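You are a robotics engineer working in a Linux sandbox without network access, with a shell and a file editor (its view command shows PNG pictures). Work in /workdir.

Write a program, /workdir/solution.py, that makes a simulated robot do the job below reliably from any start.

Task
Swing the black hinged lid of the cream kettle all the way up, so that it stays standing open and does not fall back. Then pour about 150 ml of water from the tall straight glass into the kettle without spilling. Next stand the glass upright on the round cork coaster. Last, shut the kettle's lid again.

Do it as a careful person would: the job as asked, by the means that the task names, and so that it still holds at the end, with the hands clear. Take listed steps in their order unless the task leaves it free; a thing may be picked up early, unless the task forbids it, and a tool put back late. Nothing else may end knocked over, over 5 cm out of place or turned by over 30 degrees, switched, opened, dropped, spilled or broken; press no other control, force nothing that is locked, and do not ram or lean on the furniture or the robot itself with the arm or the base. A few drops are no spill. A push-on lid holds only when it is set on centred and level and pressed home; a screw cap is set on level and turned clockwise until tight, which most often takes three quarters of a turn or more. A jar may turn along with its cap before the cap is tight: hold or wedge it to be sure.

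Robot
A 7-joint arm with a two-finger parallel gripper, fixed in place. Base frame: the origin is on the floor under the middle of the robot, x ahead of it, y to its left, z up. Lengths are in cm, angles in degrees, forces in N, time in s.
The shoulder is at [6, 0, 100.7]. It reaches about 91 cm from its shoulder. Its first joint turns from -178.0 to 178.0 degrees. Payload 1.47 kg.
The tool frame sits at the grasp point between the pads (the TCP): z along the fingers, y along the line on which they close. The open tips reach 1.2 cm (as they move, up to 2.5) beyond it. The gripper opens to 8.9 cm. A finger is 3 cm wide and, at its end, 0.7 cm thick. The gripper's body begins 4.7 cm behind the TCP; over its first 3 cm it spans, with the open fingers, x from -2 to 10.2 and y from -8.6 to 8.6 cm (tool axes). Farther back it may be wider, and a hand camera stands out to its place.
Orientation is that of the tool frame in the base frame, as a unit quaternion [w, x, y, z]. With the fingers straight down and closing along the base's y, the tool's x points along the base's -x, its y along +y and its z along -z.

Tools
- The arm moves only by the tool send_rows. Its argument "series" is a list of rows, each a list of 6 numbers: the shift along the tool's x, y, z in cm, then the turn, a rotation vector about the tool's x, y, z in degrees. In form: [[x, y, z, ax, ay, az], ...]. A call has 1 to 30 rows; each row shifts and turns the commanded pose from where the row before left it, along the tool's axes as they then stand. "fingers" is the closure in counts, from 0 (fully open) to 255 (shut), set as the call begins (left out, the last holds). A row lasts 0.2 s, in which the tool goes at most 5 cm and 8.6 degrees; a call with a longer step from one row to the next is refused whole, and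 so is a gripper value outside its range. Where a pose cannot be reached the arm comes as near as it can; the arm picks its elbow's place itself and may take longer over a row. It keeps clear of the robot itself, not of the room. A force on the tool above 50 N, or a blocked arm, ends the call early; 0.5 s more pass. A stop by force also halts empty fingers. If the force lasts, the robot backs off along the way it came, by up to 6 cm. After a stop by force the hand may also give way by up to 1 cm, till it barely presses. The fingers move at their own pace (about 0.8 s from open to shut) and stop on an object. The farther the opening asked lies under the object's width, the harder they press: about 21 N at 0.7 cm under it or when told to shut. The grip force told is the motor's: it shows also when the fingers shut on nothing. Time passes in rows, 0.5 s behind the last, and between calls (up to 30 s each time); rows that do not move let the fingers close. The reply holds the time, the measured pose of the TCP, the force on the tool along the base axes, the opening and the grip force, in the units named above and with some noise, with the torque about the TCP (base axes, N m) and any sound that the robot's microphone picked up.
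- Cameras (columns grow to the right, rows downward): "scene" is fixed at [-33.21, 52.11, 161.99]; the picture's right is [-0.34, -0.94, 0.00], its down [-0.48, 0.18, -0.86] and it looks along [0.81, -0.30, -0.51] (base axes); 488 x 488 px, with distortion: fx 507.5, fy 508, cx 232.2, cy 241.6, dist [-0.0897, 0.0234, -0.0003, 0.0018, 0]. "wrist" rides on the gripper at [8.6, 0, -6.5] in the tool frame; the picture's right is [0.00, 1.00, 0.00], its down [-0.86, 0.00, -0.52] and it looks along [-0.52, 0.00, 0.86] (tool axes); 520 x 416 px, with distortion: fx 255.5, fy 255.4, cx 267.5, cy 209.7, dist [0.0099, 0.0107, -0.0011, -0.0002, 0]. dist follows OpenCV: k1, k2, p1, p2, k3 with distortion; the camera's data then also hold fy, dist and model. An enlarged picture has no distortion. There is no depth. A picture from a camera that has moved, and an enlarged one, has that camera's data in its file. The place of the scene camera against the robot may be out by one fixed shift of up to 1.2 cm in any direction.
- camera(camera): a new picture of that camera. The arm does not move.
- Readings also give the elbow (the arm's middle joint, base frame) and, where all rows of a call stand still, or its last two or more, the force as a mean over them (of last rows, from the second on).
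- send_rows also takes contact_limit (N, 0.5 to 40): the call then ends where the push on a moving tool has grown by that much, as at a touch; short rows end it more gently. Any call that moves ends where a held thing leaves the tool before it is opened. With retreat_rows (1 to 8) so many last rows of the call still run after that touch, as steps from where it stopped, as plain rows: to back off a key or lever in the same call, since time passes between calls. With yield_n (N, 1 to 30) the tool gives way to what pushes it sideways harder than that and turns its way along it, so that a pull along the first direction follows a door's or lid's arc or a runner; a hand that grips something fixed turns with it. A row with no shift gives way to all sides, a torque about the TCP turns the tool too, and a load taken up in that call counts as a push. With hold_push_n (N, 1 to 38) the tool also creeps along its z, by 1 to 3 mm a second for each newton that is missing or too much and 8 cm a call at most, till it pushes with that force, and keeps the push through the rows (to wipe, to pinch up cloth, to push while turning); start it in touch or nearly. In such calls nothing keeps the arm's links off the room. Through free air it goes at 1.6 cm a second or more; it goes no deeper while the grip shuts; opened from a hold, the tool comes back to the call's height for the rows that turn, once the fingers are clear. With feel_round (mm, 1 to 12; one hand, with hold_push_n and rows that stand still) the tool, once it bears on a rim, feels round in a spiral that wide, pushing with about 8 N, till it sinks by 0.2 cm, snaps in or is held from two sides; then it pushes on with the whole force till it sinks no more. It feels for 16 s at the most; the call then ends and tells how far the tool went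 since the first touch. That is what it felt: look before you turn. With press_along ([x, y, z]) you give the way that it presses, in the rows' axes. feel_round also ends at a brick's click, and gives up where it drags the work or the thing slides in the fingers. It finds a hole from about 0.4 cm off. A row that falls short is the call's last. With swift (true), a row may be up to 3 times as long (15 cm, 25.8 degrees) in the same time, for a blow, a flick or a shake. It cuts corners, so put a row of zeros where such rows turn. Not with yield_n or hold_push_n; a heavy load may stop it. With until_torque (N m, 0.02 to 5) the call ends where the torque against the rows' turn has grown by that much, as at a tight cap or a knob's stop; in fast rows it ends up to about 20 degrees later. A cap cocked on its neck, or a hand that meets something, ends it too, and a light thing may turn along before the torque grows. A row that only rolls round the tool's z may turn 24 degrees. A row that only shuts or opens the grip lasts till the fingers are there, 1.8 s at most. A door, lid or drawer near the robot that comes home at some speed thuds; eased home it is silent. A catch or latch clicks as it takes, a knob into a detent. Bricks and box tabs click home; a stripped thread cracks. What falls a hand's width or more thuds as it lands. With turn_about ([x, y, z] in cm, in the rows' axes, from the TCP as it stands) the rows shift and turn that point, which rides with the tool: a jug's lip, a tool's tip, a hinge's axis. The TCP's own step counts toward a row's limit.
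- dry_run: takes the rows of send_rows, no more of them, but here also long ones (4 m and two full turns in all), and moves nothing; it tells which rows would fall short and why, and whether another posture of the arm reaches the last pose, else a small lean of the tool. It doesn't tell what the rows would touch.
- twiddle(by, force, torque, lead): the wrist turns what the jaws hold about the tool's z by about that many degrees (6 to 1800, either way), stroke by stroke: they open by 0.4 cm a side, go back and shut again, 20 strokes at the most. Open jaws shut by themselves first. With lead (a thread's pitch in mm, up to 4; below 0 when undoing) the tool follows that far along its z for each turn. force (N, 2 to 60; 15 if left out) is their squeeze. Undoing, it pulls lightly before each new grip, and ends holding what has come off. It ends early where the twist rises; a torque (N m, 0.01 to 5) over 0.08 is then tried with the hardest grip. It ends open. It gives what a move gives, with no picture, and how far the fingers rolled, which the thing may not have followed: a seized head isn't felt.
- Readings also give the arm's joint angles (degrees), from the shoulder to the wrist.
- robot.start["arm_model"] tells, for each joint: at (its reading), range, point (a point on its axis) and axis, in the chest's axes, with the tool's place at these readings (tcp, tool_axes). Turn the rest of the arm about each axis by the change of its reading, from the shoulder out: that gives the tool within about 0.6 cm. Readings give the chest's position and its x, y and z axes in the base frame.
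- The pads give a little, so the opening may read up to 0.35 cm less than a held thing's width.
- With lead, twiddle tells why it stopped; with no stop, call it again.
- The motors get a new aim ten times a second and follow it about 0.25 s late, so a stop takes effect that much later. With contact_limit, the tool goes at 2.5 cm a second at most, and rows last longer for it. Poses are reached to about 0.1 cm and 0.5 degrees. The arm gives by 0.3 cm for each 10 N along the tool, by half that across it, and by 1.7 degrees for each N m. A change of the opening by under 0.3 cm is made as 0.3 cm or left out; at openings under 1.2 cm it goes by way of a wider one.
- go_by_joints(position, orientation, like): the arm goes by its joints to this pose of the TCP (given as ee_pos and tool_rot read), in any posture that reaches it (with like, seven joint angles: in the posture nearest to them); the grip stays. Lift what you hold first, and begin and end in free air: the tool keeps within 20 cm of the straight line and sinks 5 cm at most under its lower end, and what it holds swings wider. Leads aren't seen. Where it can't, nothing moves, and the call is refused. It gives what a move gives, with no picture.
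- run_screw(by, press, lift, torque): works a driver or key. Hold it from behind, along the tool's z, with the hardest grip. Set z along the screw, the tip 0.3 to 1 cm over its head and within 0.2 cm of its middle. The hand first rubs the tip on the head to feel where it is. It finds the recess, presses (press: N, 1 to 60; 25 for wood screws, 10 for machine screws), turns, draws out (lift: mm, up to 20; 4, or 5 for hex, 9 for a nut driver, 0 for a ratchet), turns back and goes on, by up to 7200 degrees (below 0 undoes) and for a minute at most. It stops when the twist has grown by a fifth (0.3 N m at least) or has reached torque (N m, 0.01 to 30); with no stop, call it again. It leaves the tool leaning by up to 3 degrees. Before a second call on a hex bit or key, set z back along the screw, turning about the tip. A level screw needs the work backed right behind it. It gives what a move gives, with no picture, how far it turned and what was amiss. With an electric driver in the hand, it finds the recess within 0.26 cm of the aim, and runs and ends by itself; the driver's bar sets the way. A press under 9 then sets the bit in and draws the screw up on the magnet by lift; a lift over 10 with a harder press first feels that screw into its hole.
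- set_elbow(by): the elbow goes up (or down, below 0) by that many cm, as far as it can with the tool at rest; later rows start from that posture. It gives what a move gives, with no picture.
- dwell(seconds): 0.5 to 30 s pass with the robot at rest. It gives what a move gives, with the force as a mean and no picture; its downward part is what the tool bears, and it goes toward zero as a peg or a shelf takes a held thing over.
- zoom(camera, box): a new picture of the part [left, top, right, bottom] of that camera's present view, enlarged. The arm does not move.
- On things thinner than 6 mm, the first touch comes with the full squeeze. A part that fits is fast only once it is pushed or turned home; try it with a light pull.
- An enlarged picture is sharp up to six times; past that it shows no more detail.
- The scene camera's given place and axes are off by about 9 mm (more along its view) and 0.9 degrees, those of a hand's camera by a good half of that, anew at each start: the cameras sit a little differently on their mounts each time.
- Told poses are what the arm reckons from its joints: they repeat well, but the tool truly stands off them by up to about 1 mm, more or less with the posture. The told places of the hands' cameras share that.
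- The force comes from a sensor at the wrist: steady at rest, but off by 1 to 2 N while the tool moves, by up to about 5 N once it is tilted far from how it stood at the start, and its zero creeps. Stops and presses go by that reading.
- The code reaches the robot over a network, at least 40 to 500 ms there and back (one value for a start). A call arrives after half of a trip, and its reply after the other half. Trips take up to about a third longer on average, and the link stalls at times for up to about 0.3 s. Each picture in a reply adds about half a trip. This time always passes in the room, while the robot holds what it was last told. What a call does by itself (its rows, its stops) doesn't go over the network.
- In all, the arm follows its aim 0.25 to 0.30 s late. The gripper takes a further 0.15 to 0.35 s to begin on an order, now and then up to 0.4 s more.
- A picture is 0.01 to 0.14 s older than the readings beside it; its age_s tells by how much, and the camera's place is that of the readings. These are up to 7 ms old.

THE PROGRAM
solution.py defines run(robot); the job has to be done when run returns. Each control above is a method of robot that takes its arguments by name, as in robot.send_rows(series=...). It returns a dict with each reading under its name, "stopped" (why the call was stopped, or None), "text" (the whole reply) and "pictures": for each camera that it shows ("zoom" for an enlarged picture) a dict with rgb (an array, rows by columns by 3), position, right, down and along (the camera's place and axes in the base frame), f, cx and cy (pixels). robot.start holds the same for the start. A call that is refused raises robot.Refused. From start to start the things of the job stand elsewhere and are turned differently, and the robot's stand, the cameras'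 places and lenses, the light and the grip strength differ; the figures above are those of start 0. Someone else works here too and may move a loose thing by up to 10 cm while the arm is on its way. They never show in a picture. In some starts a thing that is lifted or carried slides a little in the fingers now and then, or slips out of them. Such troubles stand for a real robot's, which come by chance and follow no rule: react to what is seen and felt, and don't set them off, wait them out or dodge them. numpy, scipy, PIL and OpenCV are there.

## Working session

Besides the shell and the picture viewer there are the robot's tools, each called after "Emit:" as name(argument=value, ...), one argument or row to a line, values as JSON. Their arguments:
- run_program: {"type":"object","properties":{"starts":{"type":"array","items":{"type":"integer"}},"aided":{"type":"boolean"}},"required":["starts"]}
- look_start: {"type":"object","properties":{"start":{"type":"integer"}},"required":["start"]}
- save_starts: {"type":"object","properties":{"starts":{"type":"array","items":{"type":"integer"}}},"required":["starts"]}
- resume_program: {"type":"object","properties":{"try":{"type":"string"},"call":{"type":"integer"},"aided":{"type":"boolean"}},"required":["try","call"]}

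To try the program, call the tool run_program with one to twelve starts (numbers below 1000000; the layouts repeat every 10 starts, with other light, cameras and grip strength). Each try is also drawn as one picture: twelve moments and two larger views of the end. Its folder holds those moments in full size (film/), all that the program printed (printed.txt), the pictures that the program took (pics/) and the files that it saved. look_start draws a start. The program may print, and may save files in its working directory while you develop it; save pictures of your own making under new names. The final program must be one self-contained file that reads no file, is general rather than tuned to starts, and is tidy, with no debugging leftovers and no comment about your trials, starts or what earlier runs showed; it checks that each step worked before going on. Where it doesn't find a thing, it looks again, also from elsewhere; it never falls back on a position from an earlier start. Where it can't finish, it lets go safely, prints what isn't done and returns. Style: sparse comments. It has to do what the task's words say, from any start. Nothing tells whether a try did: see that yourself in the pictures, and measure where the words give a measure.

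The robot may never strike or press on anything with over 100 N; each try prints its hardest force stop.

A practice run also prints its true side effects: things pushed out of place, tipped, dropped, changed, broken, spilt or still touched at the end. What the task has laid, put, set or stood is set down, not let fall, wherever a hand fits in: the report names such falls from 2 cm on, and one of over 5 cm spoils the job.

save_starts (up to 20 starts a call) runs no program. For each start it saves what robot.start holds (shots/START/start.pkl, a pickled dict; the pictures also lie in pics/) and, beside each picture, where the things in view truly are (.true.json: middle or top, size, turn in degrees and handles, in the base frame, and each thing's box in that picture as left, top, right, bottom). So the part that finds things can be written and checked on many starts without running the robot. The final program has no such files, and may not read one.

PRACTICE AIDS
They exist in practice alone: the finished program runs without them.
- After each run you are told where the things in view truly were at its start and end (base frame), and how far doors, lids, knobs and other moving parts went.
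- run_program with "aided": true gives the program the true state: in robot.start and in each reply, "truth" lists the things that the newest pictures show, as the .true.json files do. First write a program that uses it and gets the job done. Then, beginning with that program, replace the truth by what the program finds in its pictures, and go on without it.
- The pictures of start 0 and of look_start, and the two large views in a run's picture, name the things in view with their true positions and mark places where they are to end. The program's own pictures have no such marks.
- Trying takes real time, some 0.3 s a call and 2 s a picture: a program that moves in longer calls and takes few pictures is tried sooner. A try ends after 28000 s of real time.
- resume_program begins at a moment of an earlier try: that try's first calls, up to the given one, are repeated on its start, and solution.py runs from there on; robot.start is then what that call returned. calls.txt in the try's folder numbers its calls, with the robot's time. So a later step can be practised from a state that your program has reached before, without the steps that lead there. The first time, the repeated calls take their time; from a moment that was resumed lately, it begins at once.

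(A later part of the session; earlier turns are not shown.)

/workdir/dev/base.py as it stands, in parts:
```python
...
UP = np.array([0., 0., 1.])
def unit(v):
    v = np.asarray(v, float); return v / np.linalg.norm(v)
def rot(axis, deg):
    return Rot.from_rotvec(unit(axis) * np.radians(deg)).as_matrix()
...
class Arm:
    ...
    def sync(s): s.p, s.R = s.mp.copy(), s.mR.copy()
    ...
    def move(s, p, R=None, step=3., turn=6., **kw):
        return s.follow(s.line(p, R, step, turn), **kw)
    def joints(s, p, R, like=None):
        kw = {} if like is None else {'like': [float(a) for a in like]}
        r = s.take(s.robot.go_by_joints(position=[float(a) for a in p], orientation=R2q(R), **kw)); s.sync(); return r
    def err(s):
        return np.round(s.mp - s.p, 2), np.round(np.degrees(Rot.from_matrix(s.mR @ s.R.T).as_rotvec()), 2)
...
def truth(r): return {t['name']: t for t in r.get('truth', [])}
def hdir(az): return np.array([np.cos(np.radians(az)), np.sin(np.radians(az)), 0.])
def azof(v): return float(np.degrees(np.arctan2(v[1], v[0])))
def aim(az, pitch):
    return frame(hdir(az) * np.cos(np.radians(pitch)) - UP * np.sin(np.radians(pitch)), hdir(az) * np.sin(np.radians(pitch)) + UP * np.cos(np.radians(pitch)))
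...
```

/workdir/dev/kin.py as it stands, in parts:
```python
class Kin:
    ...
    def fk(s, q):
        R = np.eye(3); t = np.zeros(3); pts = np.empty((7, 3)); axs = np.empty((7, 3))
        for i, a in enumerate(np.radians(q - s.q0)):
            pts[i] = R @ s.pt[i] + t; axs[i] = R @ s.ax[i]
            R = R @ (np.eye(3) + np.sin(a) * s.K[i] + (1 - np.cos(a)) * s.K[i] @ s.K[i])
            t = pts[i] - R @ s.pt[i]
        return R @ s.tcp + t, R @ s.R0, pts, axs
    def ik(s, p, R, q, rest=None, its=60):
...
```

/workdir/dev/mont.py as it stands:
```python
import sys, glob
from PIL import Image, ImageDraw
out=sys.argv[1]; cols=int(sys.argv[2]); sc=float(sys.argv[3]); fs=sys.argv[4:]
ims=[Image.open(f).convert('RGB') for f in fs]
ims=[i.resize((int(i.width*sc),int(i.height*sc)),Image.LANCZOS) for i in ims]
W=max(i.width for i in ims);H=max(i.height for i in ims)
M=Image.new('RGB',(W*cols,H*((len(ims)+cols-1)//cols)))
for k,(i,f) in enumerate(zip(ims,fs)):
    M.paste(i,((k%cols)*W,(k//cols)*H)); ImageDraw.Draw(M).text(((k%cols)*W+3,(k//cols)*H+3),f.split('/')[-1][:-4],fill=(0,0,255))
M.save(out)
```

View /workdir/pics/a.png

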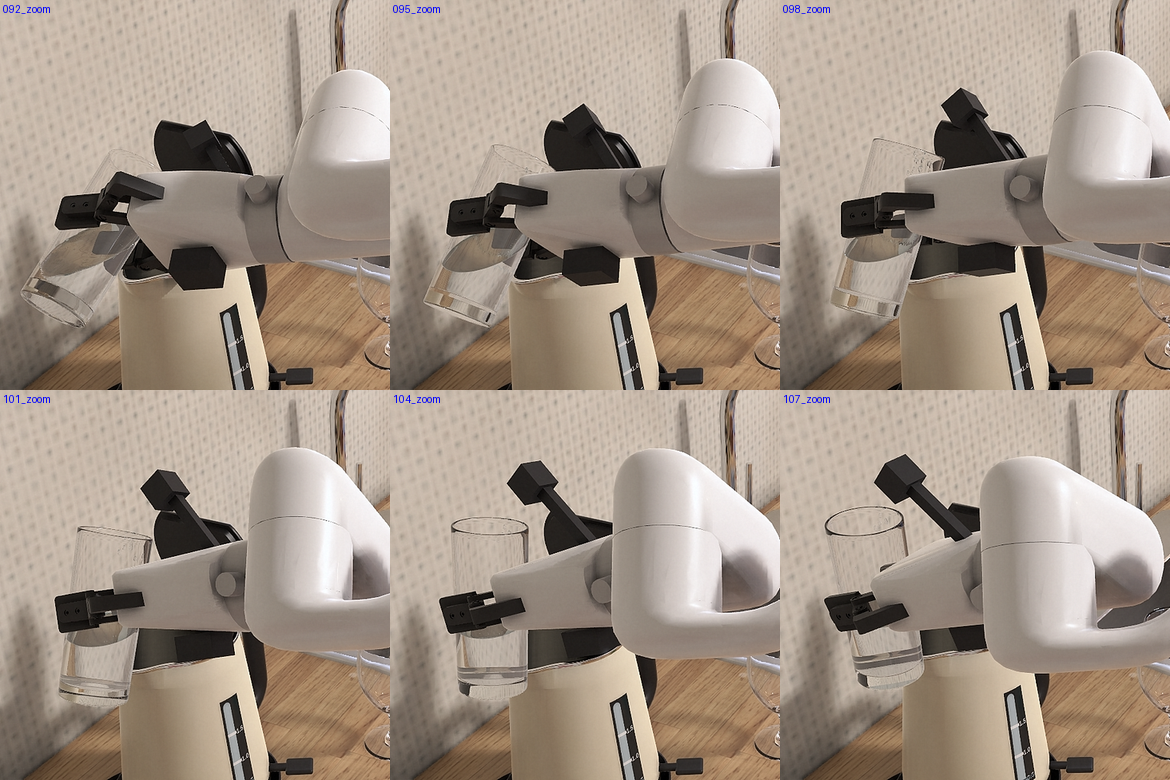

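```bash
cd /workdir
cat > dev/e6.py <<'EOF'
def run(robot):
    A = Arm(robot); T = truth(robot.start); K = Kin(robot.start)
    lid = T['kettle lid']; c = np.array(lid['centre']); ex = unit(np.array(lid['pivot']) - c); ey = np.cross(UP, ex)
    S = np.array([6, 0, 0.]); az = azof(c - S); knob = np.array(lid['handles'][0])
    def goq(q, d=0):
        q = np.array(q, float); p, R = K.fk(q)[:2]
        try: A.joints(p, R, q)
        except robot.Refused as e:
            print('split', d)
            if d > 3: raise
            goq((q + A.r['joint angles']) / 2, d + 1); goq(q, d + 1)
    def go(p, R):
        a = azof(p - R[:, 2] * 25 - S); seed = np.array([a, 10, 0, 100, 0, 0, 0.])
        goq(K.ik(p, R, seed, seed))
    def shot():
        r = robot.camera(camera='wrist'); print(np.round(A.r['joint angles']), A.err(), A.r['wrist_force'])
    def W(n, t=3):
        r = robot.dwell(seconds=t); print(n, r['t'], r['mean force'], r['wrist_torque'])
    W('start')
    go(S + hdir(az) * 45 + UP * 131, aim(az, 60)); shot()
    for roll in (65, -65):
        A.move(A.p, aim(az, 60) @ rot(UP, roll), turn=8); shot()
    A.move(S + hdir(az + 22) * 47 + UP * 125, aim(az - 15, 35)); shot()
    A.move(S + hdir(az - 16) * 47 + UP * 125, aim(az + 20, 35)); shot()
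    A.move(S + hdir(az) * 40 + UP * 120, aim(az, 22)); shot(); robot.camera(camera='scene')
    R = aim(azof(ey), 45); p = knob - UP * 1.0 - R @ np.array([-1.5, 0, 2.45])
    A.move(p + UP * 7 - ey * 8, R); shot()
    A.move(p + UP * 6 - ey * 2, R); shot(); robot.zoom(camera='wrist', box=[140, 110, 400, 318])
    A.move(c - ey * 16 + UP * 14, aim(azof(ey), 20))
    for i in range(4): W('up', 5)
    p0 = A.p
    for th in (40, 60, 80):
        A.move(p0, rot(ey, th) @ aim(azof(ey), 20)); W(th); W(th)
    A.move(p0, aim(azof(ey), 20))
    for i in range(4): W('up', 5)
    print(A.r['joint angles'])
EOF
cat dev/base.py dev/kin.py dev/e6.py > solution.py
```

```text
(no output)
```

Emit:
run_program(
  starts=[0,1,2,3,4,5,6,7,8,9],
  aided=true,
)

```text
start 0: the program ran to its end; ended at 112 s after 38 calls; force stops 0; side effects: none; picture: runs/008_start0/film.png
truly, at the start (base frame, cm): kettle lid middle [54.0, 44.8, 112.5], turned to -0.0 degrees (shut 0.0, open 82.0); tall glass middle [36.7, 38.4, 98.5], turned 17.0 degrees; kettle middle [56.0, 42.8, 102.4], turned -45.0 degrees; coaster top [22.8, 31.3, 91.6], turned 143.0 degrees
truly, at the end (base frame, cm): kettle lid middle [54.0, 44.8, 112.5], turned to -0.0 degrees (shut 0.0, open 82.0); tall glass middle [36.7, 38.4, 98.5], turned 17.0 degrees; kettle middle [56.0, 42.8, 102.4], turned -45.0 degrees; coaster top [22.8, 31.3, 91.6], turned 143.0 degrees; used goblet middle [56.1, 21.4, 99.5], turned -135.0 degrees; kettle switch middle [50.8, 34.2, 94.8], turned to 0.0 degrees (shut 0.0, open 14.0); kettle base middle [53.7, 45.0, 92.1], turned -45.0 degrees; kettle base plug middle [59.2, 66.3, 110.0], turned -45.0 degrees; sponge middle [44.4, 11.9, 92.6]; coaster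 middle [22.8, 31.3, 91.3], turned 143.0 degrees; kettle base cord middle [58.3, 62.0, 95.6]
truly, parts that move: kettle lid turns from 0 (shut) to 82 (open) degrees: -0 at the start, -0 to -0 on the way, -0 at the end; kettle switch turns from 0 (shut) to 14 (open) degrees: 0 at the start, 0 to 0 on the way, 0 at the end; top sink unit drawer slides from 0 (shut) to 475 (open) mm: 0 at the start, 0 to 0 on the way, 0 at the end
start 3.7 [0.03, 0.02, -0.02] [0.03, -0.02, 0.0]
[ 41. -18.   1.  89.   1.  79.  -1.] (array([0., 0., 0.]), array([0., 0., 0.])) [0.1, -0.1, -0.1]
[ 31. -18.   9.  89.   4.  79.  62.] (array([-0.02,  0.04,  0.01]), array([-0.  ,  0.14, -0.08])) [0.1, 0.2, 0.1]
[ 51. -18.  -6.  89.  -3.  79. -63.] (array([-0.09,  0.05, -0.08]), array([ 0.05, -0.07,  0.25])) [-0.1, -0.1, -0.1]
[ 23. -38.  39. 120. -10.  45.  42.] (array([ 0.01, -0.06, -0.14]), array([ 0.19, -0.09, -0.01])) [0.3, 0.0, -0.3]
[ 68. -38. -38. 120.   9.  44. -40.] (array([-0.03, -0.02, -0.05]), array([ 0.01, -0.23,  0.13])) [0.0, -0.2, -0.2]
[ 41. -55.   3. 157.   8.  10.  -6.] (array([-0.08, -0.  , -0.09]), array([-0.  , -0.27, -0.06])) [-0.3, -0.2, -0.3]
[ 36. -12.   8. 106.   2.  41.  -2.] (array([-0.16, -0.  ,  0.06]), array([-0.16, -0.16,  0.12])) [-0.1, 0.0, -0.6]
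[36. -0.  9. 95. -0. 40.  0.] (array([-0.14,  0.04,  0.05]), array([-0.2 , -0.06,  0.14])) [-0.3, -0.1, -0.2]
up 39.7 [-0.12, -0.06, -0.25] [0.06, -0.03, -0.02]
up 45.5 [-0.16, -0.07, -0.27] [0.08, -0.05, -0.01]
up 51.3 [-0.18, -0.09, -0.26] [0.04, -0.02, -0.03]
up 57.1 [-0.21, -0.08, -0.27] [0.06, -0.04, -0.03]
40 63.1 [-0.46, 0.05, -0.4] [0.07, -0.05, -0.09]
40 66.9 [-0.49, 0.11, -0.43] [0.07, -0.05, -0.1]
60 72.3 [-0.41, 0.18, -0.38] [0.09, -0.04, -0.1]
60 76.1 [-0.4, 0.15, -0.4] [0.08, -0.03, -0.09]
80 81.5 [-0.44, -0.02, -0.5] [0.07, -0.02, -0.07]
80 85.3 [-0.42, -0.02, -0.49] [0.08, -0.03, -0.1]
up 94.7 [-0.32, -0.02, -0.57] [0.08, -0.07, -0.06]
up 100.5 [-0.31, -0.04, -0.56] [0.08, -0.06, -0.02]
up 106.3 [-0.29, -0.05, -0.56] [0.1, -0.07, -0.02]
up 112.1 [-0.28, -0.02, -0.57] [0.07, -0.06, -0.06]
[41.5, -32.5, 2.1, 135.8, 12.4, 6.8, -12.1]

start 1: the program ran to its end; ended at 114 s after 38 calls; force stops 0; side effects: none; picture: runs/008_start1/film.png
truly, at the start (base frame, cm): kettle lid middle [54.0, 51.8, 112.5], turned to -0.0 degrees (shut 0.0, open 82.0); tall glass middle [35.1, 38.9, 98.5], turned -60.0 degrees; kettle middle [56.0, 49.8, 102.4], turned -45.0 degrees; coaster top [25.8, 27.8, 91.6], turned -50.0 degrees
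truly, at the end (base frame, cm): kettle lid middle [54.0, 51.8, 112.5], turned to -0.0 degrees (shut 0.0, open 82.0); tall glass middle [35.1, 38.9, 98.5], turned -60.0 degrees; kettle middle [56.0, 49.8, 102.4], turned -45.0 degrees; coaster top [25.8, 27.8, 91.6], turned -50.0 degrees; used goblet middle [56.1, 28.5, 99.5], turned -135.0 degrees; kettle switch middle [50.8, 41.3, 94.8], turned to 0.0 degrees (shut 0.0, open 14.0); kettle base middle [53.7, 52.1, 92.1], turned -45.0 degrees; kettle base plug middle [59.2, 73.4, 110.0], turned -45.0 degrees; sponge middle [44.4, 19.0, 92.6]; coaster middle [25.8, 27.8, 91.3], turned -50.0 degrees
truly, parts that move: kettle lid turns from 0 (shut) to 82 (open) degrees: -0 at the start, -0 to -0 on the way, -0 at the end; kettle switch turns from 0 (shut) to 14 (open) degrees: 0 at the start, 0 to 0 on the way, 0 at the end
start 3.7 [-0.01, 0.03, 0.07] [0.0, 0.0, 0.0]
[ 48. -18.  -1.  89.  -0.  78.   0.] (array([0., 0., 0.]), array([0., 0., 0.])) [0.5, -0.4, -0.3]
[ 37. -18.   7.  88.   3.  79.  63.] (array([-0.04,  0.01,  0.04]), array([-0.2 ,  0.1 , -0.05])) [0.3, -0.1, -0.3]
[ 56. -18.  -6.  89.  -3.  79. -63.] (array([ 0.  , -0.06,  0.02]), array([-0.32, -0.09,  0.1 ])) [0.3, -0.4, -0.4]
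[ 30. -37.  37. 120. -14.  46.  44.] (array([-0.05, -0.08, -0.06]), array([-0.18, -0.16,  0.19])) [0.6, -0.1, -0.2]
[ 75. -39. -39. 120.   7.  44. -38.] (array([-0.04,  0.02, -0.02]), array([-0.32, -0.19,  0.15])) [0.9, 0.1, 0.0]
[ 46. -55.   2. 157.   4.  10.  -3.] (array([-0.04, -0.11, -0.02]), array([-0.15, -0.28, -0.01])) [1.2, -0.2, -0.4]
[38. -1. 12. 95. -5. 42.  7.] (array([-0.06, -0.1 ,  0.04]), array([-0.25, -0.13, -0.08])) [0.6, -0.2, 0.1]
[39. 11. 13. 82. -9. 43.  9.] (array([-0.07, -0.06,  0.05]), array([-0.19, -0.27, -0.06])) [0.6, -0.5, 0.0]
up 41.0 [1.06, 0.1, -0.12] [0.0, 0.05, 0.1]
up 46.8 [1.09, 0.09, -0.08] [0.01, 0.05, 0.08]
up 52.6 [1.08, 0.1, -0.04] [0.01, 0.05, 0.08]
up 58.4 [1.06, 0.1, 0.01] [-0.02, 0.06, 0.07]
40 64.5 [1.07, -0.11, 0.13] [-0.01, 0.06, 0.13]
40 68.3 [1.08, -0.1, 0.14] [-0.02, 0.06, 0.14]
60 74.0 [1.08, -0.18, -0.08] [0.03, 0.01, 0.15]
60 77.8 [1.05, -0.18, -0.05] [0.01, 0.02, 0.13]
80 83.4 [1.07, -0.04, 0.08] [-0.01, 0.01, 0.13]
80 87.2 [1.1, -0.03, 0.07] [-0.01, 0.01, 0.16]
up 96.6 [1.01, -0.36, 0.06] [0.01, 0.05, 0.14]
up 102.4 [1.01, -0.35, 0.05] [0.01, 0.06, 0.14]
up 108.3 [1.01, -0.4, 0.04] [0.01, 0.06, 0.14]
up 114.1 [0.98, -0.41, 0.0] [0.02, 0.05, 0.12]
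[37.1, -22.6, 9.9, 128.1, 0.7, 4.2, 3.0]

start 2: the program ran to its end; ended at 104 s after 38 calls; force stops 0; side effects: none; picture: runs/008_start2/film.png
truly, at the start (base frame, cm): kettle lid middle [69.9, -6.6, 112.5], turned to -0.0 degrees (shut 0.0, open 82.0); tall glass middle [48.3, 4.3, 98.5], turned -55.0 degrees; kettle middle [69.8, -9.4, 102.4], turned -90.0 degrees; coaster top [40.1, -9.8, 91.6], turned -70.0 degrees
truly, at the end (base frame, cm): kettle lid middle [69.9, -6.6, 112.5], turned to -0.0 degrees (shut 0.0, open 82.0); tall glass middle [48.3, 4.3, 98.5], turned -55.0 degrees; kettle middle [69.8, -9.4, 102.4], turned -90.0 degrees; coaster top [40.1, -9.8, 91.6], turned -70.0 degrees; used goblet middle [54.8, -24.5, 99.5], turned 180.0 degrees; kettle switch middle [60.1, -11.8, 94.8], turned to 0.0 degrees (shut 0.0, open 14.0); coaster middle [40.1, -9.8, 91.3], turned -70.0 degrees; kettle base middle [69.8, -6.2, 92.1], turned -90.0 degrees; kettle base plug middle [88.8, 5.0, 110.0], turned -90.0 degrees; sponge middle [39.8, -23.0, 92.6]; kettle base cord middle [85.1, 2.6, 95.6]
truly, parts that move: kettle lid turns from 0 (shut) to 82 (open) degrees: -0 at the start, -0 to -0 on the way, -0 at the end; kettle switch turns from 0 (shut) to 14 (open) degrees: 0 at the start, 0 to 0 on the way, 0 at the end
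start 3.6 [-0.11, -0.02, -0.05] [0.01, -0.02, 0.0]
[ -4. -17.  -1.  89.  -0.  79.   0.] (array([0., 0., 0.]), array([0., 0., 0.])) [0.1, 0.8, 0.2]
[-14. -18.   5.  89.   3.  78.  63.] (array([-0.01,  0.  , -0.03]), array([-0.09, -0.19,  0.01])) [0.2, 0.6, 0.5]
[  6. -18.  -8.  89.  -4.  79. -62.] (array([ 0.02, -0.01, -0.07]), array([-0.14, -0.07,  0.2 ])) [0.3, 0.2, 0.3]
[-23. -37.  37. 120. -14.  45.  44.] (array([ 0.04, -0.04, -0.02]), array([-0.17, -0.24,  0.17])) [0.0, 1.1, -0.4]
[ 22. -39. -39. 120.   7.  44. -39.] (array([ 0.04, -0.07, -0.06]), array([-0.22, -0.12,  0.02])) [0.0, 1.0, 1.0]
[ -8. -54.   2. 157.   4.   9.  -3.] (array([ 0.02, -0.09, -0.03]), array([-0.14, -0.2 , -0.27])) [-0.2, 1.6, 0.3]
[ -4. -14.  -2. 108.   5.  41.  -8.] (array([-0.01,  0.03,  0.13]), array([-0.1 , -0.18,  0.33])) [0.4, 0.7, 0.8]
[-3. -3. -2. 98.  5. 40. -7.] (array([ 0.  , -0.01,  0.19]), array([-0.1 , -0.28,  0.33])) [0.1, 1.0, 0.3]
up 34.1 [0.18, 1.6, 0.32] [-0.05, 0.02, -0.25]
up 39.7 [0.14, 1.61, 0.34] [-0.04, 0.01, -0.24]
up 45.3 [0.17, 1.56, 0.36] [-0.03, 0.02, -0.23]
up 50.9 [0.24, 1.54, 0.29] [-0.03, 0.03, -0.23]
40 56.6 [0.05, 1.39, 0.83] [-0.04, 0.05, -0.25]
40 60.2 [0.02, 1.4, 0.82] [-0.05, 0.06, -0.24]
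60 65.2 [-0.28, 1.62, 0.85] [-0.04, 0.05, -0.29]
60 68.9 [-0.29, 1.67, 0.88] [-0.05, 0.06, -0.3]
80 73.9 [-0.01, 1.83, 0.57] [0.0, 0.01, -0.3]
80 77.5 [0.02, 1.83, 0.54] [-0.01, 0.02, -0.32]
up 86.7 [0.32, 1.57, -0.1] [-0.04, -0.04, -0.25]
up 92.3 [0.36, 1.53, -0.09] [-0.04, -0.03, -0.22]
up 97.9 [0.35, 1.53, -0.05] [-0.05, -0.03, -0.24]
up 103.5 [0.38, 1.63, 0.0] [-0.04, -0.01, -0.24]
[1.8, -35.5, -7.4, 137.1, 12.5, 8.4, -17.5]

start 3: the program ran to its end; ended at 110 s after 38 calls; force stops 0; side effects: none; picture: runs/008_start3/film.png
truly, at the start (base frame, cm): kettle lid middle [54.0, 44.8, 112.5], turned to -0.0 degrees (shut 0.0, open 82.0); tall glass middle [43.9, 29.9, 98.5], turned -151.0 degrees; kettle middle [56.0, 42.8, 102.4], turned -45.0 degrees; coaster top [22.0, 23.8, 91.6], turned -22.0 degrees
truly, at the end (base frame, cm): kettle lid middle [54.0, 44.8, 112.5], turned to -0.0 degrees (shut 0.0, open 82.0); tall glass middle [43.9, 29.9, 98.5], turned -151.0 degrees; kettle middle [56.0, 42.8, 102.4], turned -45.0 degrees; coaster top [22.0, 23.8, 91.6], turned -22.0 degrees; used goblet middle [56.1, 21.4, 99.5], turned -135.0 degrees; kettle switch middle [50.8, 34.2, 94.8], turned to 0.0 degrees (shut 0.0, open 14.0); kettle base middle [53.7, 45.0, 92.1], turned -45.0 degrees; kettle base plug middle [59.2, 66.3, 110.0], turned -45.0 degrees; sponge middle [44.4, 11.9, 92.6]; coaster middle [22.0, 23.8, 91.3], turned -22.0 degrees; kettle base cord middle [58.3, 62.0, 95.6]
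truly, parts that move: kettle lid turns from 0 (shut) to 82 (open) degrees: -0 at the start, -0 to -0 on the way, -0 at the end; kettle switch turns from 0 (shut) to 14 (open) degrees: 0 at the start, 0 to 0 on the way, 0 at the end
start 3.7 [0.02, 0.03, 0.02] [-0.02, 0.0, 0.0]
[ 42. -18.   1.  89.   0.  79.  -0.] (array([0., 0., 0.]), array([0., 0., 0.])) [-0.1, -0.1, -0.7]
[ 32. -18.   8.  89.   4.  79.  62.] (array([-0.05,  0.04, -0.02]), array([ 0.17, -0.11, -0.1 ])) [0.2, 0.1, 0.0]
[ 48. -18.  -4.  89.  -2.  79. -64.] (array([ 0.03, -0.01, -0.03]), array([-0.07, -0.07,  0.06])) [0.8, 0.6, -0.1]
[ 24. -38.  39. 120. -10.  45.  42.] (array([-0.02,  0.03, -0.07]), array([ 0.15,  0.06, -0.02])) [-0.3, 0.1, -0.2]
[ 68. -38. -38. 120.  10.  45. -40.] (array([-0.14,  0.02, -0.01]), array([-0.19,  0.01, -0.05])) [0.5, -0.1, -0.3]
[ 41. -55.   3. 157.   8.  10.  -6.] (array([-0.04, -0.02,  0.09]), array([0.17, 0.07, 0.13])) [0.2, 0.3, -0.3]
[ 36. -12.   8. 106.   3.  41.  -1.] (array([-0.01, -0.02, -0.05]), array([ 0.  ,  0.07, -0.16])) [0.3, -0.1, -0.7]
[36.  0.  9. 95. -0. 40.  1.] (array([-0.08,  0.04,  0.14]), array([ 0.  ,  0.07, -0.16])) [0.0, -0.2, 0.1]
up 38.3 [0.11, 0.35, -0.28] [0.01, -0.03, -0.02]
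up 44.1 [0.12, 0.37, -0.25] [0.0, -0.01, -0.03]
up 49.9 [0.16, 0.36, -0.21] [-0.01, -0.01, -0.02]
up 55.6 [0.19, 0.39, -0.25] [0.0, -0.01, 0.0]
40 61.6 [0.48, -0.05, -0.29] [0.01, 0.0, 0.05]
40 65.4 [0.49, -0.1, -0.25] [0.03, 0.0, 0.06]
60 70.7 [0.21, 0.31, -0.11] [0.0, 0.01, 0.01]
60 74.5 [0.16, 0.26, -0.1] [0.02, 0.0, 0.01]
80 79.8 [0.2, 0.1, -0.05] [0.0, 0.0, 0.03]
80 83.6 [0.26, 0.08, -0.06] [0.01, 0.0, 0.05]
up 93.0 [0.08, 0.33, -0.5] [0.02, -0.03, -0.02]
up 98.8 [0.09, 0.3, -0.56] [0.04, -0.04, -0.01]
up 104.5 [0.12, 0.26, -0.55] [0.04, -0.05, 0.0]
up 110.3 [0.15, 0.14, -0.53] [0.06, -0.05, 0.02]
[42.1, -32.4, 1.3, 135.7, 10.0, 6.8, -9.6]

start 4: the program ran to its end; ended at 106 s after 38 calls; force stops 0; side effects: none; picture: runs/008_start4/film.png
truly, at the start (base frame, cm): kettle lid middle [6.5, 64.9, 112.5], turned to -0.0 degrees (shut 0.0, open 82.0); tall glass middle [-1.1, 42.6, 98.5], turned 94.0 degrees; kettle middle [9.3, 64.8, 102.4], turned 0.0 degrees; coaster top [9.8, 44.7, 91.6], turned 84.0 degrees; sponge middle [23.0, 34.8, 92.6]; used goblet middle [24.5, 49.8, 99.5], turned -90.0 degrees
truly, at the end (base frame, cm): kettle lid middle [6.5, 64.9, 112.5], turned to -0.0 degrees (shut 0.0, open 82.0); tall glass middle [-1.1, 42.6, 98.5], turned 94.0 degrees; kettle middle [9.3, 64.8, 102.4], turned 0.0 degrees; coaster top [9.8, 44.7, 91.6], turned 84.0 degrees; kettle switch middle [11.7, 55.1, 94.8], turned to 0.0 degrees (shut 0.0, open 14.0); used goblet middle [24.5, 49.8, 99.5], turned -90.0 degrees; kettle base plug middle [-5.0, 83.8, 110.0], turned 0.0 degrees; kettle base middle [6.2, 64.8, 92.1], turned 0.0 degrees; coaster middle [9.8, 44.7, 91.3], turned 84.0 degrees; kettle base cord middle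 [-2.6, 80.1, 95.6]
truly, parts that move: kettle lid turns from 0 (shut) to 82 (open) degrees: -0 at the start, -0 to -0 on the way, -0 at the end; kettle switch turns from 0 (shut) to 14 (open) degrees: 0 at the start, 0 to 0 on the way, 0 at the end
start 3.6 [-0.01, -0.01, 0.03] [0.01, 0.0, 0.0]
[ 86. -18.   3.  89.   2.  79.  -1.] (array([0., 0., 0.]), array([0., 0., 0.])) [0.0, 0.3, 0.0]
[ 77. -18.   9.  89.   4.  79.  62.] (array([-0.03, -0.06,  0.02]), array([-0.01, -0.17,  0.16])) [-0.2, 0.3, -0.2]
[ 94. -18.  -3.  89.  -2.  79. -64.] (array([ 0.01, -0.04, -0.01]), array([-0.  , -0.06,  0.2 ])) [0.1, 0.3, -0.1]
[152. -34. -22. 114. -51.  66.  39.] (array([4.97, 0.3 , 1.67]), array([ -8.16, -11.79,  17.81])) [0.4, 0.4, 0.0]
[176. -22. -89.  70.   3.  75. -49.] (array([0.55, 9.17, 6.67]), array([ -8.1 , -12.21,  15.59])) [0.3, 0.3, 0.1]
[114. -43. -25. 133. -11.  28. -19.] (array([3.72, 5.26, 5.14]), array([ -7.82, -12.23,  15.26])) [-0.1, 0.3, 0.1]
[119.   2. -27.  82.   0.  58. -18.] (array([-1.  ,  4.49,  2.11]), array([ -7.9 , -12.25,  15.79])) [-0.1, 0.4, -0.1]
[114.  15. -26.  71.   8.  59. -20.] (array([-2.32,  4.14,  1.34]), array([ -7.72, -12.22,  15.72])) [0.4, 0.4, 0.4]
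up 36.2 [-0.05, 0.24, 0.15] [-0.05, -0.01, -0.01]
up 41.8 [-0.04, 0.22, 0.16] [-0.04, 0.0, 0.0]
up 47.4 [-0.02, 0.23, 0.15] [-0.04, 0.0, 0.01]
up 53.0 [-0.04, 0.21, 0.19] [-0.06, -0.02, -0.01]
40 58.6 [0.06, 0.26, 0.32] [-0.07, 0.0, 0.04]
40 62.2 [0.08, 0.26, 0.32] [-0.07, -0.01, 0.03]
60 67.5 [0.17, 0.2, 0.19] [-0.05, 0.0, 0.03]
60 71.1 [0.17, 0.18, 0.18] [-0.04, 0.0, 0.01]
80 76.1 [-0.02, 0.25, 0.23] [-0.04, -0.01, 0.0]
80 79.7 [-0.03, 0.23, 0.24] [-0.05, -0.02, -0.01]
up 88.9 [0.14, 0.1, 0.22] [-0.05, 0.01, 0.03]
up 94.5 [0.15, 0.1, 0.22] [-0.06, 0.01, 0.03]
up 100.1 [0.11, 0.09, 0.2] [-0.04, 0.01, 0.03]
up 105.9 [0.09, 0.11, 0.23] [-0.04, 0.0, 0.01]
[118.8, -23.2, -25.4, 114.3, -2.3, 26.0, -21.1]

start 5: the program ran to its end; ended at 107 s after 38 calls; force stops 0; side effects: none; picture: runs/008_start5/film.png
truly, at the start (base frame, cm): kettle lid middle [54.0, 44.8, 112.5], turned to -0.0 degrees (shut 0.0, open 82.0); tall glass middle [33.7, 34.7, 98.5], turned -44.0 degrees; kettle middle [56.0, 42.8, 102.4], turned -45.0 degrees; coaster top [38.5, 24.3, 91.6], turned 36.0 degrees; sponge middle [44.4, 11.9, 92.6]; used goblet middle [56.1, 21.4, 99.5], turned -135.0 degrees
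truly, at the end (base frame, cm): kettle lid middle [54.0, 44.8, 112.5], turned to -0.0 degrees (shut 0.0, open 82.0); tall glass middle [33.7, 34.7, 98.5], turned -44.0 degrees; kettle middle [56.0, 42.8, 102.4], turned -45.0 degrees; coaster top [38.5, 24.3, 91.6], turned 36.0 degrees; used goblet middle [56.1, 21.4, 99.5], turned -135.0 degrees; kettle switch middle [50.8, 34.2, 94.8], turned to 0.0 degrees (shut 0.0, open 14.0); coaster middle [38.5, 24.3, 91.3], turned 36.0 degrees; kettle base middle [53.7, 45.0, 92.1], turned -45.0 degrees; kettle base plug middle [59.2, 66.3, 110.0], turned -45.0 degrees; sponge middle [44.4, 11.9, 92.6]; kettle base cord middle [58.3, 62.0, 95.6]
truly, parts that move: kettle lid turns from 0 (shut) to 82 (open) degrees: -0 at the start, -0 to -0 on the way, -0 at the end; kettle switch turns from 0 (shut) to 14 (open) degrees: 0 at the start, 0 to 0 on the way, 0 at the end; top sink unit drawer slides from 0 (shut) to 475 (open) mm: 0 at the start, 0 to 0 on the way, 0 at the end
start 3.6 [0.01, 0.04, 0.0] [-0.02, -0.02, 0.0]
[ 42. -18.   1.  89.   0.  79.  -0.] (array([0., 0., 0.]), array([0., 0., 0.])) [-0.4, -0.8, 0.7]
[ 32. -18.   8.  89.   4.  79.  62.] (array([ 0.  ,  0.04, -0.07]), array([-0.21, -0.08,  0.09])) [-0.3, -0.6, 0.2]
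[ 48. -18.  -4.  89.  -2.  79. -64.] (array([-0.07,  0.09,  0.  ]), array([-0.42, -0.32,  0.28])) [-0.3, -0.5, 0.4]
[ 24. -38.  38. 120. -11.  45.  42.] (array([ 0.03,  0.03, -0.15]), array([-0.03, -0.3 ,  0.24])) [0.6, -0.7, 0.4]
[ 69. -38. -38. 120.   9.  44. -40.] (array([-0.03,  0.13, -0.05]), array([-0.32, -0.38,  0.38])) [0.1, 0.4, 0.5]
[ 41. -55.   3. 157.   7.  10.  -6.] (array([ 0.02, -0.03,  0.  ]), array([-0.3 , -0.11,  0.07])) [0.3, -0.3, 0.3]
[ 37. -12.   7. 106.   2.  41.  -1.] (array([-0.05,  0.01,  0.04]), array([-0.27, -0.05, -0.04])) [-0.2, -0.8, 1.0]
[36.  0.  8. 95. -1. 40.  0.] (array([-0.15,  0.12,  0.03]), array([-0.2 , -0.06,  0.14])) [-0.3, -0.3, 0.5]
up 35.9 [-0.24, -0.25, 0.39] [-0.01, 0.04, 0.0]
up 41.6 [-0.24, -0.32, 0.38] [0.0, 0.04, 0.01]
up 47.2 [-0.17, -0.39, 0.36] [0.01, 0.04, 0.02]
up 52.9 [-0.19, -0.36, 0.28] [0.02, 0.02, 0.01]
40 58.8 [-0.23, -0.13, 0.18] [0.01, 0.02, -0.01]
40 62.5 [-0.22, -0.14, 0.19] [0.03, 0.01, -0.01]
60 67.7 [0.12, 0.03, 0.32] [-0.01, 0.03, -0.02]
60 71.3 [0.09, 0.04, 0.41] [-0.03, 0.05, 0.01]
80 76.5 [0.5, 0.38, 0.7] [-0.06, 0.06, 0.06]
80 80.2 [0.47, 0.34, 0.69] [-0.07, 0.06, 0.04]
up 89.4 [0.04, -0.44, 0.38] [0.01, 0.05, 0.05]
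up 95.1 [0.03, -0.44, 0.37] [0.02, 0.04, 0.05]
up 100.7 [0.04, -0.47, 0.41] [0.01, 0.05, 0.05]
up 106.4 [0.05, -0.45, 0.45] [0.0, 0.05, 0.04]
[41.3, -32.4, 2.3, 135.7, 12.2, 6.8, -11.8]

start 6: the program ran to its end; ended at 110 s after 38 calls; force stops 0; side effects: none; picture: runs/008_start6/film.png
truly, at the start (base frame, cm): kettle lid middle [54.0, 51.8, 112.5], turned to -0.0 degrees (shut 0.0, open 82.0); tall glass middle [31.3, 50.6, 98.5], turned 134.0 degrees; kettle middle [56.0, 49.8, 102.4], turned -45.0 degrees; coaster top [35.1, 37.0, 91.6], turned 82.0 degrees
truly, at the end (base frame, cm): kettle lid middle [54.0, 51.8, 112.5], turned to -0.0 degrees (shut 0.0, open 82.0); tall glass middle [31.3, 50.6, 98.5], turned 134.0 degrees; kettle middle [56.0, 49.8, 102.4], turned -45.0 degrees; coaster top [35.1, 37.0, 91.6], turned 82.0 degrees; used goblet middle [56.1, 28.5, 99.5], turned -135.0 degrees; kettle switch middle [50.8, 41.3, 94.8], turned to 0.0 degrees (shut 0.0, open 14.0); coaster middle [35.1, 37.0, 91.3], turned 82.0 degrees; kettle base middle [53.7, 52.1, 92.1], turned -45.0 degrees; kettle base plug middle [59.2, 73.4, 110.0], turned -45.0 degrees; sponge middle [44.4, 19.0, 92.6]; kettle base cord middle [58.3, 69.1, 95.6]
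truly, parts that move: kettle lid turns from 0 (shut) to 82 (open) degrees: -0 at the start, -0 to -0 on the way, -0 at the end; kettle switch turns from 0 (shut) to 14 (open) degrees: 0 at the start, 0 to 0 on the way, 0 at the end
start 3.6 [0.01, 0.08, 0.01] [0.0, 0.02, 0.01]
[ 47. -18.   0.  89.   0.  79.   0.] (array([0., 0., 0.]), array([0., 0., 0.])) [0.1, 0.2, 0.2]
[ 37. -18.   8.  89.   4.  79.  63.] (array([0.  , 0.  , 0.03]), array([ 0.06,  0.07, -0.14])) [0.1, 0.3, 0.0]
[ 56. -18.  -7.  89.  -3.  79. -63.] (array([ 0.02, -0.02,  0.1 ]), array([-0.13, -0.04, -0.02])) [0.3, 0.2, 0.4]
[ 30. -37.  37. 120. -14.  46.  44.] (array([-0.01, -0.07, -0.04]), array([ 0.26, -0.35, -0.29])) [0.4, 0.4, 0.0]
[ 75. -39. -39. 120.   7.  44. -38.] (array([ 0.02, -0.01,  0.06]), array([-0.13, -0.19,  0.08])) [0.4, 0.2, 0.4]
[ 46. -55.   2. 157.   5.   9.  -4.] (array([-0.06, -0.05, -0.08]), array([0.28, 0.01, 0.08])) [0.2, 0.1, -0.1]
[37. -1. 13. 95. -5. 42.  8.] (array([-0.06,  0.  , -0.04]), array([-0.21, -0.12, -0.18])) [0.4, 0.0, -0.4]
[38. 11. 13. 82. -9. 43.  9.] (array([-0.09, -0.02,  0.15]), array([-0.01, -0.31, -0.13])) [0.3, 0.2, -0.1]
up 38.5 [0.44, 0.05, -0.09] [0.02, 0.03, 0.03]
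up 44.2 [0.45, 0.06, -0.1] [0.03, 0.03, 0.04]
up 50.0 [0.45, 0.08, -0.12] [0.04, 0.02, 0.03]
up 55.7 [0.49, 0.08, -0.1] [0.02, 0.03, 0.03]
40 61.6 [0.49, 0.13, 0.13] [-0.01, 0.04, 0.05]
40 65.3 [0.45, 0.12, 0.14] [0.0, 0.04, 0.05]
60 70.7 [0.23, 0.22, 0.03] [0.0, 0.03, 0.01]
60 74.5 [0.17, 0.23, 0.07] [0.0, 0.02, 0.01]
80 79.9 [0.38, 0.25, 0.39] [-0.02, 0.04, 0.04]
80 83.7 [0.34, 0.26, 0.39] [-0.03, 0.04, 0.02]
up 93.0 [0.21, 0.03, 0.06] [0.02, 0.02, 0.0]
up 98.7 [0.19, -0.01, 0.06] [0.02, 0.02, 0.03]
up 104.5 [0.2, -0.01, 0.08] [0.02, 0.03, 0.02]
up 110.2 [0.25, 0.01, 0.09] [0.01, 0.04, 0.03]
[38.6, -22.6, 8.2, 128.3, -1.8, 4.1, 4.9]

start 7: the program ran to its end; ended at 101 s after 38 calls; force stops 0; side effects: none; picture: runs/008_start7/film.png
truly, at the start (base frame, cm): kettle lid middle [57.6, 41.2, 112.5], turned to -0.0 degrees (shut 0.0, open 82.0); tall glass middle [30.9, 36.6, 98.5], turned 67.0 degrees; kettle middle [59.5, 39.2, 102.4], turned -45.0 degrees; coaster top [45.9, 24.0, 91.6], turned 126.0 degrees
truly, at the end (base frame, cm): kettle lid middle [57.6, 41.2, 112.5], turned to -0.0 degrees (shut 0.0, open 82.0); tall glass middle [30.9, 36.6, 98.5], turned 67.0 degrees; kettle middle [59.5, 39.2, 102.4], turned -45.0 degrees; coaster top [45.9, 24.0, 91.6], turned 126.0 degrees; used goblet middle [59.6, 17.9, 99.5], turned -135.0 degrees; kettle switch middle [54.4, 30.7, 94.8], turned to 0.0 degrees (shut 0.0, open 14.0); coaster middle [45.9, 24.0, 91.3], turned 126.0 degrees; kettle base middle [57.3, 41.4, 92.1], turned -45.0 degrees; kettle base plug middle [62.8, 62.8, 110.0], turned -45.0 degrees; sponge middle [47.9, 8.4, 92.6]
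truly, parts that move: kettle lid turns from 0 (shut) to 82 (open) degrees: -0 at the start, -0 to -0 on the way, -0 at the end; kettle switch turns from 0 (shut) to 14 (open) degrees: 0 at the start, 0 to 0 on the way, 0 at the end; top sink unit drawer slides from 0 (shut) to 475 (open) mm: 0 at the start, 0 to 0 on the way, 0 at the end
start 3.6 [0.0, 0.02, -0.02] [0.02, 0.0, 0.0]
[ 38. -18.   0.  89.   0.  78.   0.] (array([0., 0., 0.]), array([0., 0., 0.])) [-0.3, -0.1, -0.3]
[ 28. -18.   8.  89.   4.  79.  62.] (array([-0.02, -0.08,  0.04]), array([-0.18, -0.05, -0.08])) [-0.3, -0.6, -0.7]
[ 45. -18.  -4.  89.  -2.  79. -64.] (array([ 0.  , -0.02,  0.07]), array([-0.24,  0.09,  0.32])) [-0.6, -0.3, -0.1]
[ 20. -38.  38. 119. -11.  46.  43.] (array([-0.02, -0.01,  0.04]), array([ 0.12,  0.06, -0.13])) [0.0, -0.4, -0.2]
[ 64. -38. -38. 119.  10.  45. -41.] (array([-0.01,  0.1 ,  0.07]), array([-0.23,  0.21,  0.21])) [-0.2, 0.3, 0.1]
[ 36. -55.   3. 157.   7.  10.  -5.] (array([-0.11, -0.03,  0.04]), array([ 0.13, -0.21, -0.27])) [0.3, -0.3, -0.2]
[ 39. -11.  -0. 105.   6.  41.  -9.] (array([-0.03, -0.  ,  0.06]), array([-0.04, -0.06,  0.04])) [-0.4, 0.0, 0.2]
[39.  1.  0. 94.  6. 40. -8.] (array([-0.03,  0.02, -0.04]), array([-0.04, -0.06,  0.04])) [0.1, -0.2, -0.2]
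up 32.1 [-0.01, 0.18, -0.32] [0.03, -0.05, -0.02]
up 37.7 [-0.05, 0.19, -0.37] [0.04, -0.03, 0.0]
up 43.2 [-0.04, 0.17, -0.35] [0.02, -0.03, 0.0]
up 49.0 [-0.04, 0.19, -0.34] [0.01, -0.04, -0.03]
40 54.5 [-0.28, -0.53, -0.4] [0.07, -0.05, 0.0]
40 58.1 [-0.26, -0.57, -0.37] [0.06, -0.03, 0.04]
60 63.0 [-0.31, -0.26, -0.19] [0.05, -0.03, 0.0]
60 66.6 [-0.27, -0.26, -0.18] [0.04, -0.02, -0.01]
80 71.7 [0.04, -0.24, -0.04] [0.0, 0.0, 0.0]
80 75.3 [0.03, -0.21, -0.03] [0.02, -0.01, 0.02]
up 84.2 [-0.19, -0.12, -0.05] [0.01, -0.02, -0.02]
up 89.8 [-0.18, -0.11, -0.05] [0.03, -0.03, 0.01]
up 95.3 [-0.2, -0.15, -0.03] [0.03, -0.03, 0.0]
up 100.9 [-0.2, -0.17, -0.04] [0.03, -0.03, 0.0]
[46.0, -31.7, -6.8, 134.3, 19.4, 7.9, -24.0]

start 8: the program ran to its end; ended at 115 s after 38 calls; force stops 0; side effects: none; picture: runs/008_start8/film.png
truly, at the start (base frame, cm): kettle lid middle [57.6, 48.3, 112.5], turned to -0.0 degrees (shut 0.0, open 82.0); tall glass middle [25.5, 26.3, 98.5], turned -58.0 degrees; kettle middle [59.5, 46.3, 102.4], turned -45.0 degrees; coaster top [37.9, 34.1, 91.6], turned 109.0 degrees
truly, at the end (base frame, cm): kettle lid middle [57.6, 48.3, 112.5], turned to -0.0 degrees (shut 0.0, open 82.0); tall glass middle [25.5, 26.3, 98.5], turned -58.0 degrees; kettle middle [59.5, 46.3, 102.4], turned -45.0 degrees; coaster top [37.9, 34.1, 91.6], turned 109.0 degrees; used goblet middle [59.6, 25.0, 99.5], turned -135.0 degrees; kettle switch middle [54.4, 37.8, 94.8], turned to 0.0 degrees (shut 0.0, open 14.0); coaster middle [37.9, 34.1, 91.3], turned 109.0 degrees; kettle base middle [57.3, 48.5, 92.1], turned -45.0 degrees; kettle base plug middle [62.8, 69.9, 110.0], turned -45.0 degrees; sponge middle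 [47.9, 15.4, 92.6]
truly, parts that move: kettle lid turns from 0 (shut) to 82 (open) degrees: -0 at the start, -0 to -0 on the way, -0 at the end; kettle switch turns from 0 (shut) to 14 (open) degrees: 0 at the start, 0 to 0 on the way, 0 at the end; top sink unit drawer slides from 0 (shut) to 475 (open) mm: 0 at the start, 0 to 0 on the way, 0 at the end
start 3.7 [0.0, 0.0, -0.05] [-0.02, 0.02, 0.0]
[ 40. -18.   2.  89.   1.  79.  -1.] (array([0., 0., 0.]), array([0., 0., 0.])) [0.1, -0.1, 0.1]
[ 29. -18.  10.  89.   5.  79.  62.] (array([-0.02,  0.02,  0.  ]), array([-0.01, -0.27,  0.1 ])) [0.2, -0.4, 0.0]
[ 49. -18.  -4.  89.  -2.  79. -64.] (array([ 0.01, -0.02, -0.02]), array([-0.29, -0.14,  0.25])) [0.2, 0.1, -0.3]
[ 24. -38.  39. 120. -11.  45.  42.] (array([-0.02,  0.01, -0.06]), array([ 0.07, -0.23, -0.31])) [0.3, -0.4, 0.0]
[ 69. -38. -38. 120.   9.  44. -40.] (array([0.  , 0.04, 0.03]), array([0.08, 0.05, 0.19])) [0.5, -0.1, -0.4]
[ 41. -55.   3. 157.   7.  10.  -6.] (array([ 0.01, -0.01, -0.03]), array([-0.07, -0.02,  0.02])) [-0.2, 0.1, -0.7]
[36. -2.  9. 95. -0. 42.  0.] (array([-0.06, -0.03,  0.1 ]), array([-0.1 , -0.09, -0.1 ])) [0.0, -0.5, 0.2]
[37. 10.  9. 82. -3. 42.  2.] (array([-0.04,  0.02,  0.05]), array([-0.1 , -0.09, -0.1 ])) [0.2, -0.4, -0.3]
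up 41.0 [0.38, -0.43, -0.34] [0.11, 0.05, 0.19]
up 46.9 [0.39, -0.4, -0.33] [0.11, 0.05, 0.18]
up 52.7 [0.38, -0.39, -0.33] [0.08, 0.05, 0.14]
up 58.6 [0.37, -0.37, -0.3] [0.07, 0.05, 0.13]
40 64.8 [0.31, -0.38, -0.39] [0.12, 0.04, 0.14]
40 68.7 [0.31, -0.38, -0.43] [0.13, 0.05, 0.17]
60 74.5 [0.35, -0.4, -0.47] [0.15, 0.05, 0.19]
60 78.3 [0.34, -0.4, -0.48] [0.12, 0.06, 0.14]
80 83.9 [0.38, -0.32, -0.5] [0.15, 0.06, 0.15]
80 87.8 [0.38, -0.32, -0.51] [0.15, 0.06, 0.19]
up 97.5 [0.29, -0.29, -0.35] [0.09, 0.03, 0.13]
up 103.3 [0.31, -0.27, -0.31] [0.08, 0.05, 0.14]
up 109.2 [0.31, -0.28, -0.32] [0.1, 0.03, 0.15]
up 115.1 [0.35, -0.28, -0.3] [0.08, 0.05, 0.13]
[41.5, -22.1, 2.2, 128.0, 12.2, 4.1, -11.7]

start 9: the program ran to its end; ended at 103 s after 38 calls; force stops 0; side effects: none; picture: runs/008_start9/film.png
truly, at the start (base frame, cm): kettle lid middle [57.6, 41.2, 112.5], turned to -0.0 degrees (shut 0.0, open 82.0); tall glass middle [28.6, 17.3, 98.5], turned -151.0 degrees; kettle middle [59.5, 39.2, 102.4], turned -45.0 degrees; coaster top [51.0, 24.5, 91.6], turned 39.0 degrees; sponge middle [47.9, 8.4, 92.6]
truly, at the end (base frame, cm): kettle lid middle [57.6, 41.2, 112.5], turned to -0.0 degrees (shut 0.0, open 82.0); tall glass middle [28.6, 17.3, 98.5], turned -151.0 degrees; kettle middle [59.5, 39.2, 102.4], turned -45.0 degrees; coaster top [51.0, 24.5, 91.6], turned 39.0 degrees; used goblet middle [59.6, 17.9, 99.5], turned -135.0 degrees; kettle switch middle [54.4, 30.7, 94.8], turned to 0.0 degrees (shut 0.0, open 14.0); coaster middle [51.0, 24.5, 91.3], turned 39.0 degrees; kettle base middle [57.3, 41.4, 92.1], turned -45.0 degrees; kettle base plug middle [62.8, 62.8, 110.0], turned -45.0 degrees; sponge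 middle [47.9, 8.4, 92.6]
truly, parts that move: kettle lid turns from 0 (shut) to 82 (open) degrees: -0 at the start, -0 to -0 on the way, -0 at the end; kettle switch turns from 0 (shut) to 14 (open) degrees: 0 at the start, 0 to 0 on the way, 0 at the end; top sink unit drawer slides from 0 (shut) to 475 (open) mm: 0 at the start, 0 to 0 on the way, 0 at the end
start 3.6 [-0.01, -0.09, 0.01] [0.03, 0.02, 0.0]
[ 38. -18.   1.  89.   0.  79.   0.] (array([0., 0., 0.]), array([0., 0., 0.])) [0.0, -0.4, -0.2]
[ 27. -18.   8.  89.   4.  79.  62.] (array([-0.02, -0.02,  0.04]), array([ 0.31,  0.42, -0.05])) [0.0, -0.1, 0.0]
[ 44. -18.  -4.  89.  -2.  79. -64.] (array([ 0.  , -0.1 ,  0.03]), array([0.04, 0.06, 0.21])) [0.0, -0.1, 0.0]
[ 19. -38.  38. 120. -10.  45.  42.] (array([-0.04, -0.02,  0.03]), array([0.33, 0.31, 0.15])) [0.1, -0.6, -0.2]
[ 64. -38. -38. 120.  10.  45. -41.] (array([-0.03,  0.12, -0.14]), array([0.14, 0.18, 0.42])) [-0.5, 0.8, -0.2]
[ 36. -55.   3. 157.   8.  10.  -6.] (array([-0.07, -0.01, -0.03]), array([ 0.31,  0.12, -0.08])) [-0.2, -0.7, 0.1]
[ 38. -11.  -0. 105.   7.  42. -10.] (array([-0.07, -0.02,  0.06]), array([-0.12,  0.08,  0.45])) [-0.3, -0.1, 0.4]
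[38.  1.  1. 94.  6. 40. -9.] (array([-0.08,  0.06, -0.06]), array([0.05, 0.04, 0.37])) [0.1, 0.2, -0.2]
up 33.6 [-0.01, -0.43, 0.12] [0.01, 0.0, 0.06]
up 39.2 [0.0, -0.43, 0.1] [0.01, 0.0, 0.03]
up 44.8 [-0.01, -0.41, 0.08] [0.01, -0.01, 0.04]
up 50.4 [-0.03, -0.42, 0.07] [0.01, -0.01, 0.04]
40 56.0 [-0.14, -0.48, -0.09] [0.02, -0.02, 0.02]
40 59.6 [-0.14, -0.46, -0.1] [0.01, -0.01, 0.02]
60 64.6 [-0.23, -0.38, 0.09] [0.0, -0.02, 0.0]
60 68.2 [-0.22, -0.36, 0.09] [-0.01, 0.0, 0.0]
80 73.2 [-0.24, -0.25, 0.01] [0.01, -0.02, -0.01]
80 76.8 [-0.24, -0.27, -0.02] [-0.01, -0.01, -0.01]
up 85.8 [-0.19, -0.36, -0.16] [0.03, -0.04, 0.01]
up 91.4 [-0.19, -0.35, -0.15] [0.03, -0.04, 0.0]
up 97.0 [-0.2, -0.33, -0.17] [0.03, -0.04, 0.01]
up 102.6 [-0.21, -0.3, -0.17] [0.04, -0.04, 0.02]
[46.6, -31.8, -7.3, 134.1, 20.3, 8.3, -24.8]
```

```bash
cd /workdir
python3 dev/mont.py pics/a.png 5 0.75 $(ls runs/008_start[48]/pics/*.png | grep -v 000_)
```

```text
(no output)
```

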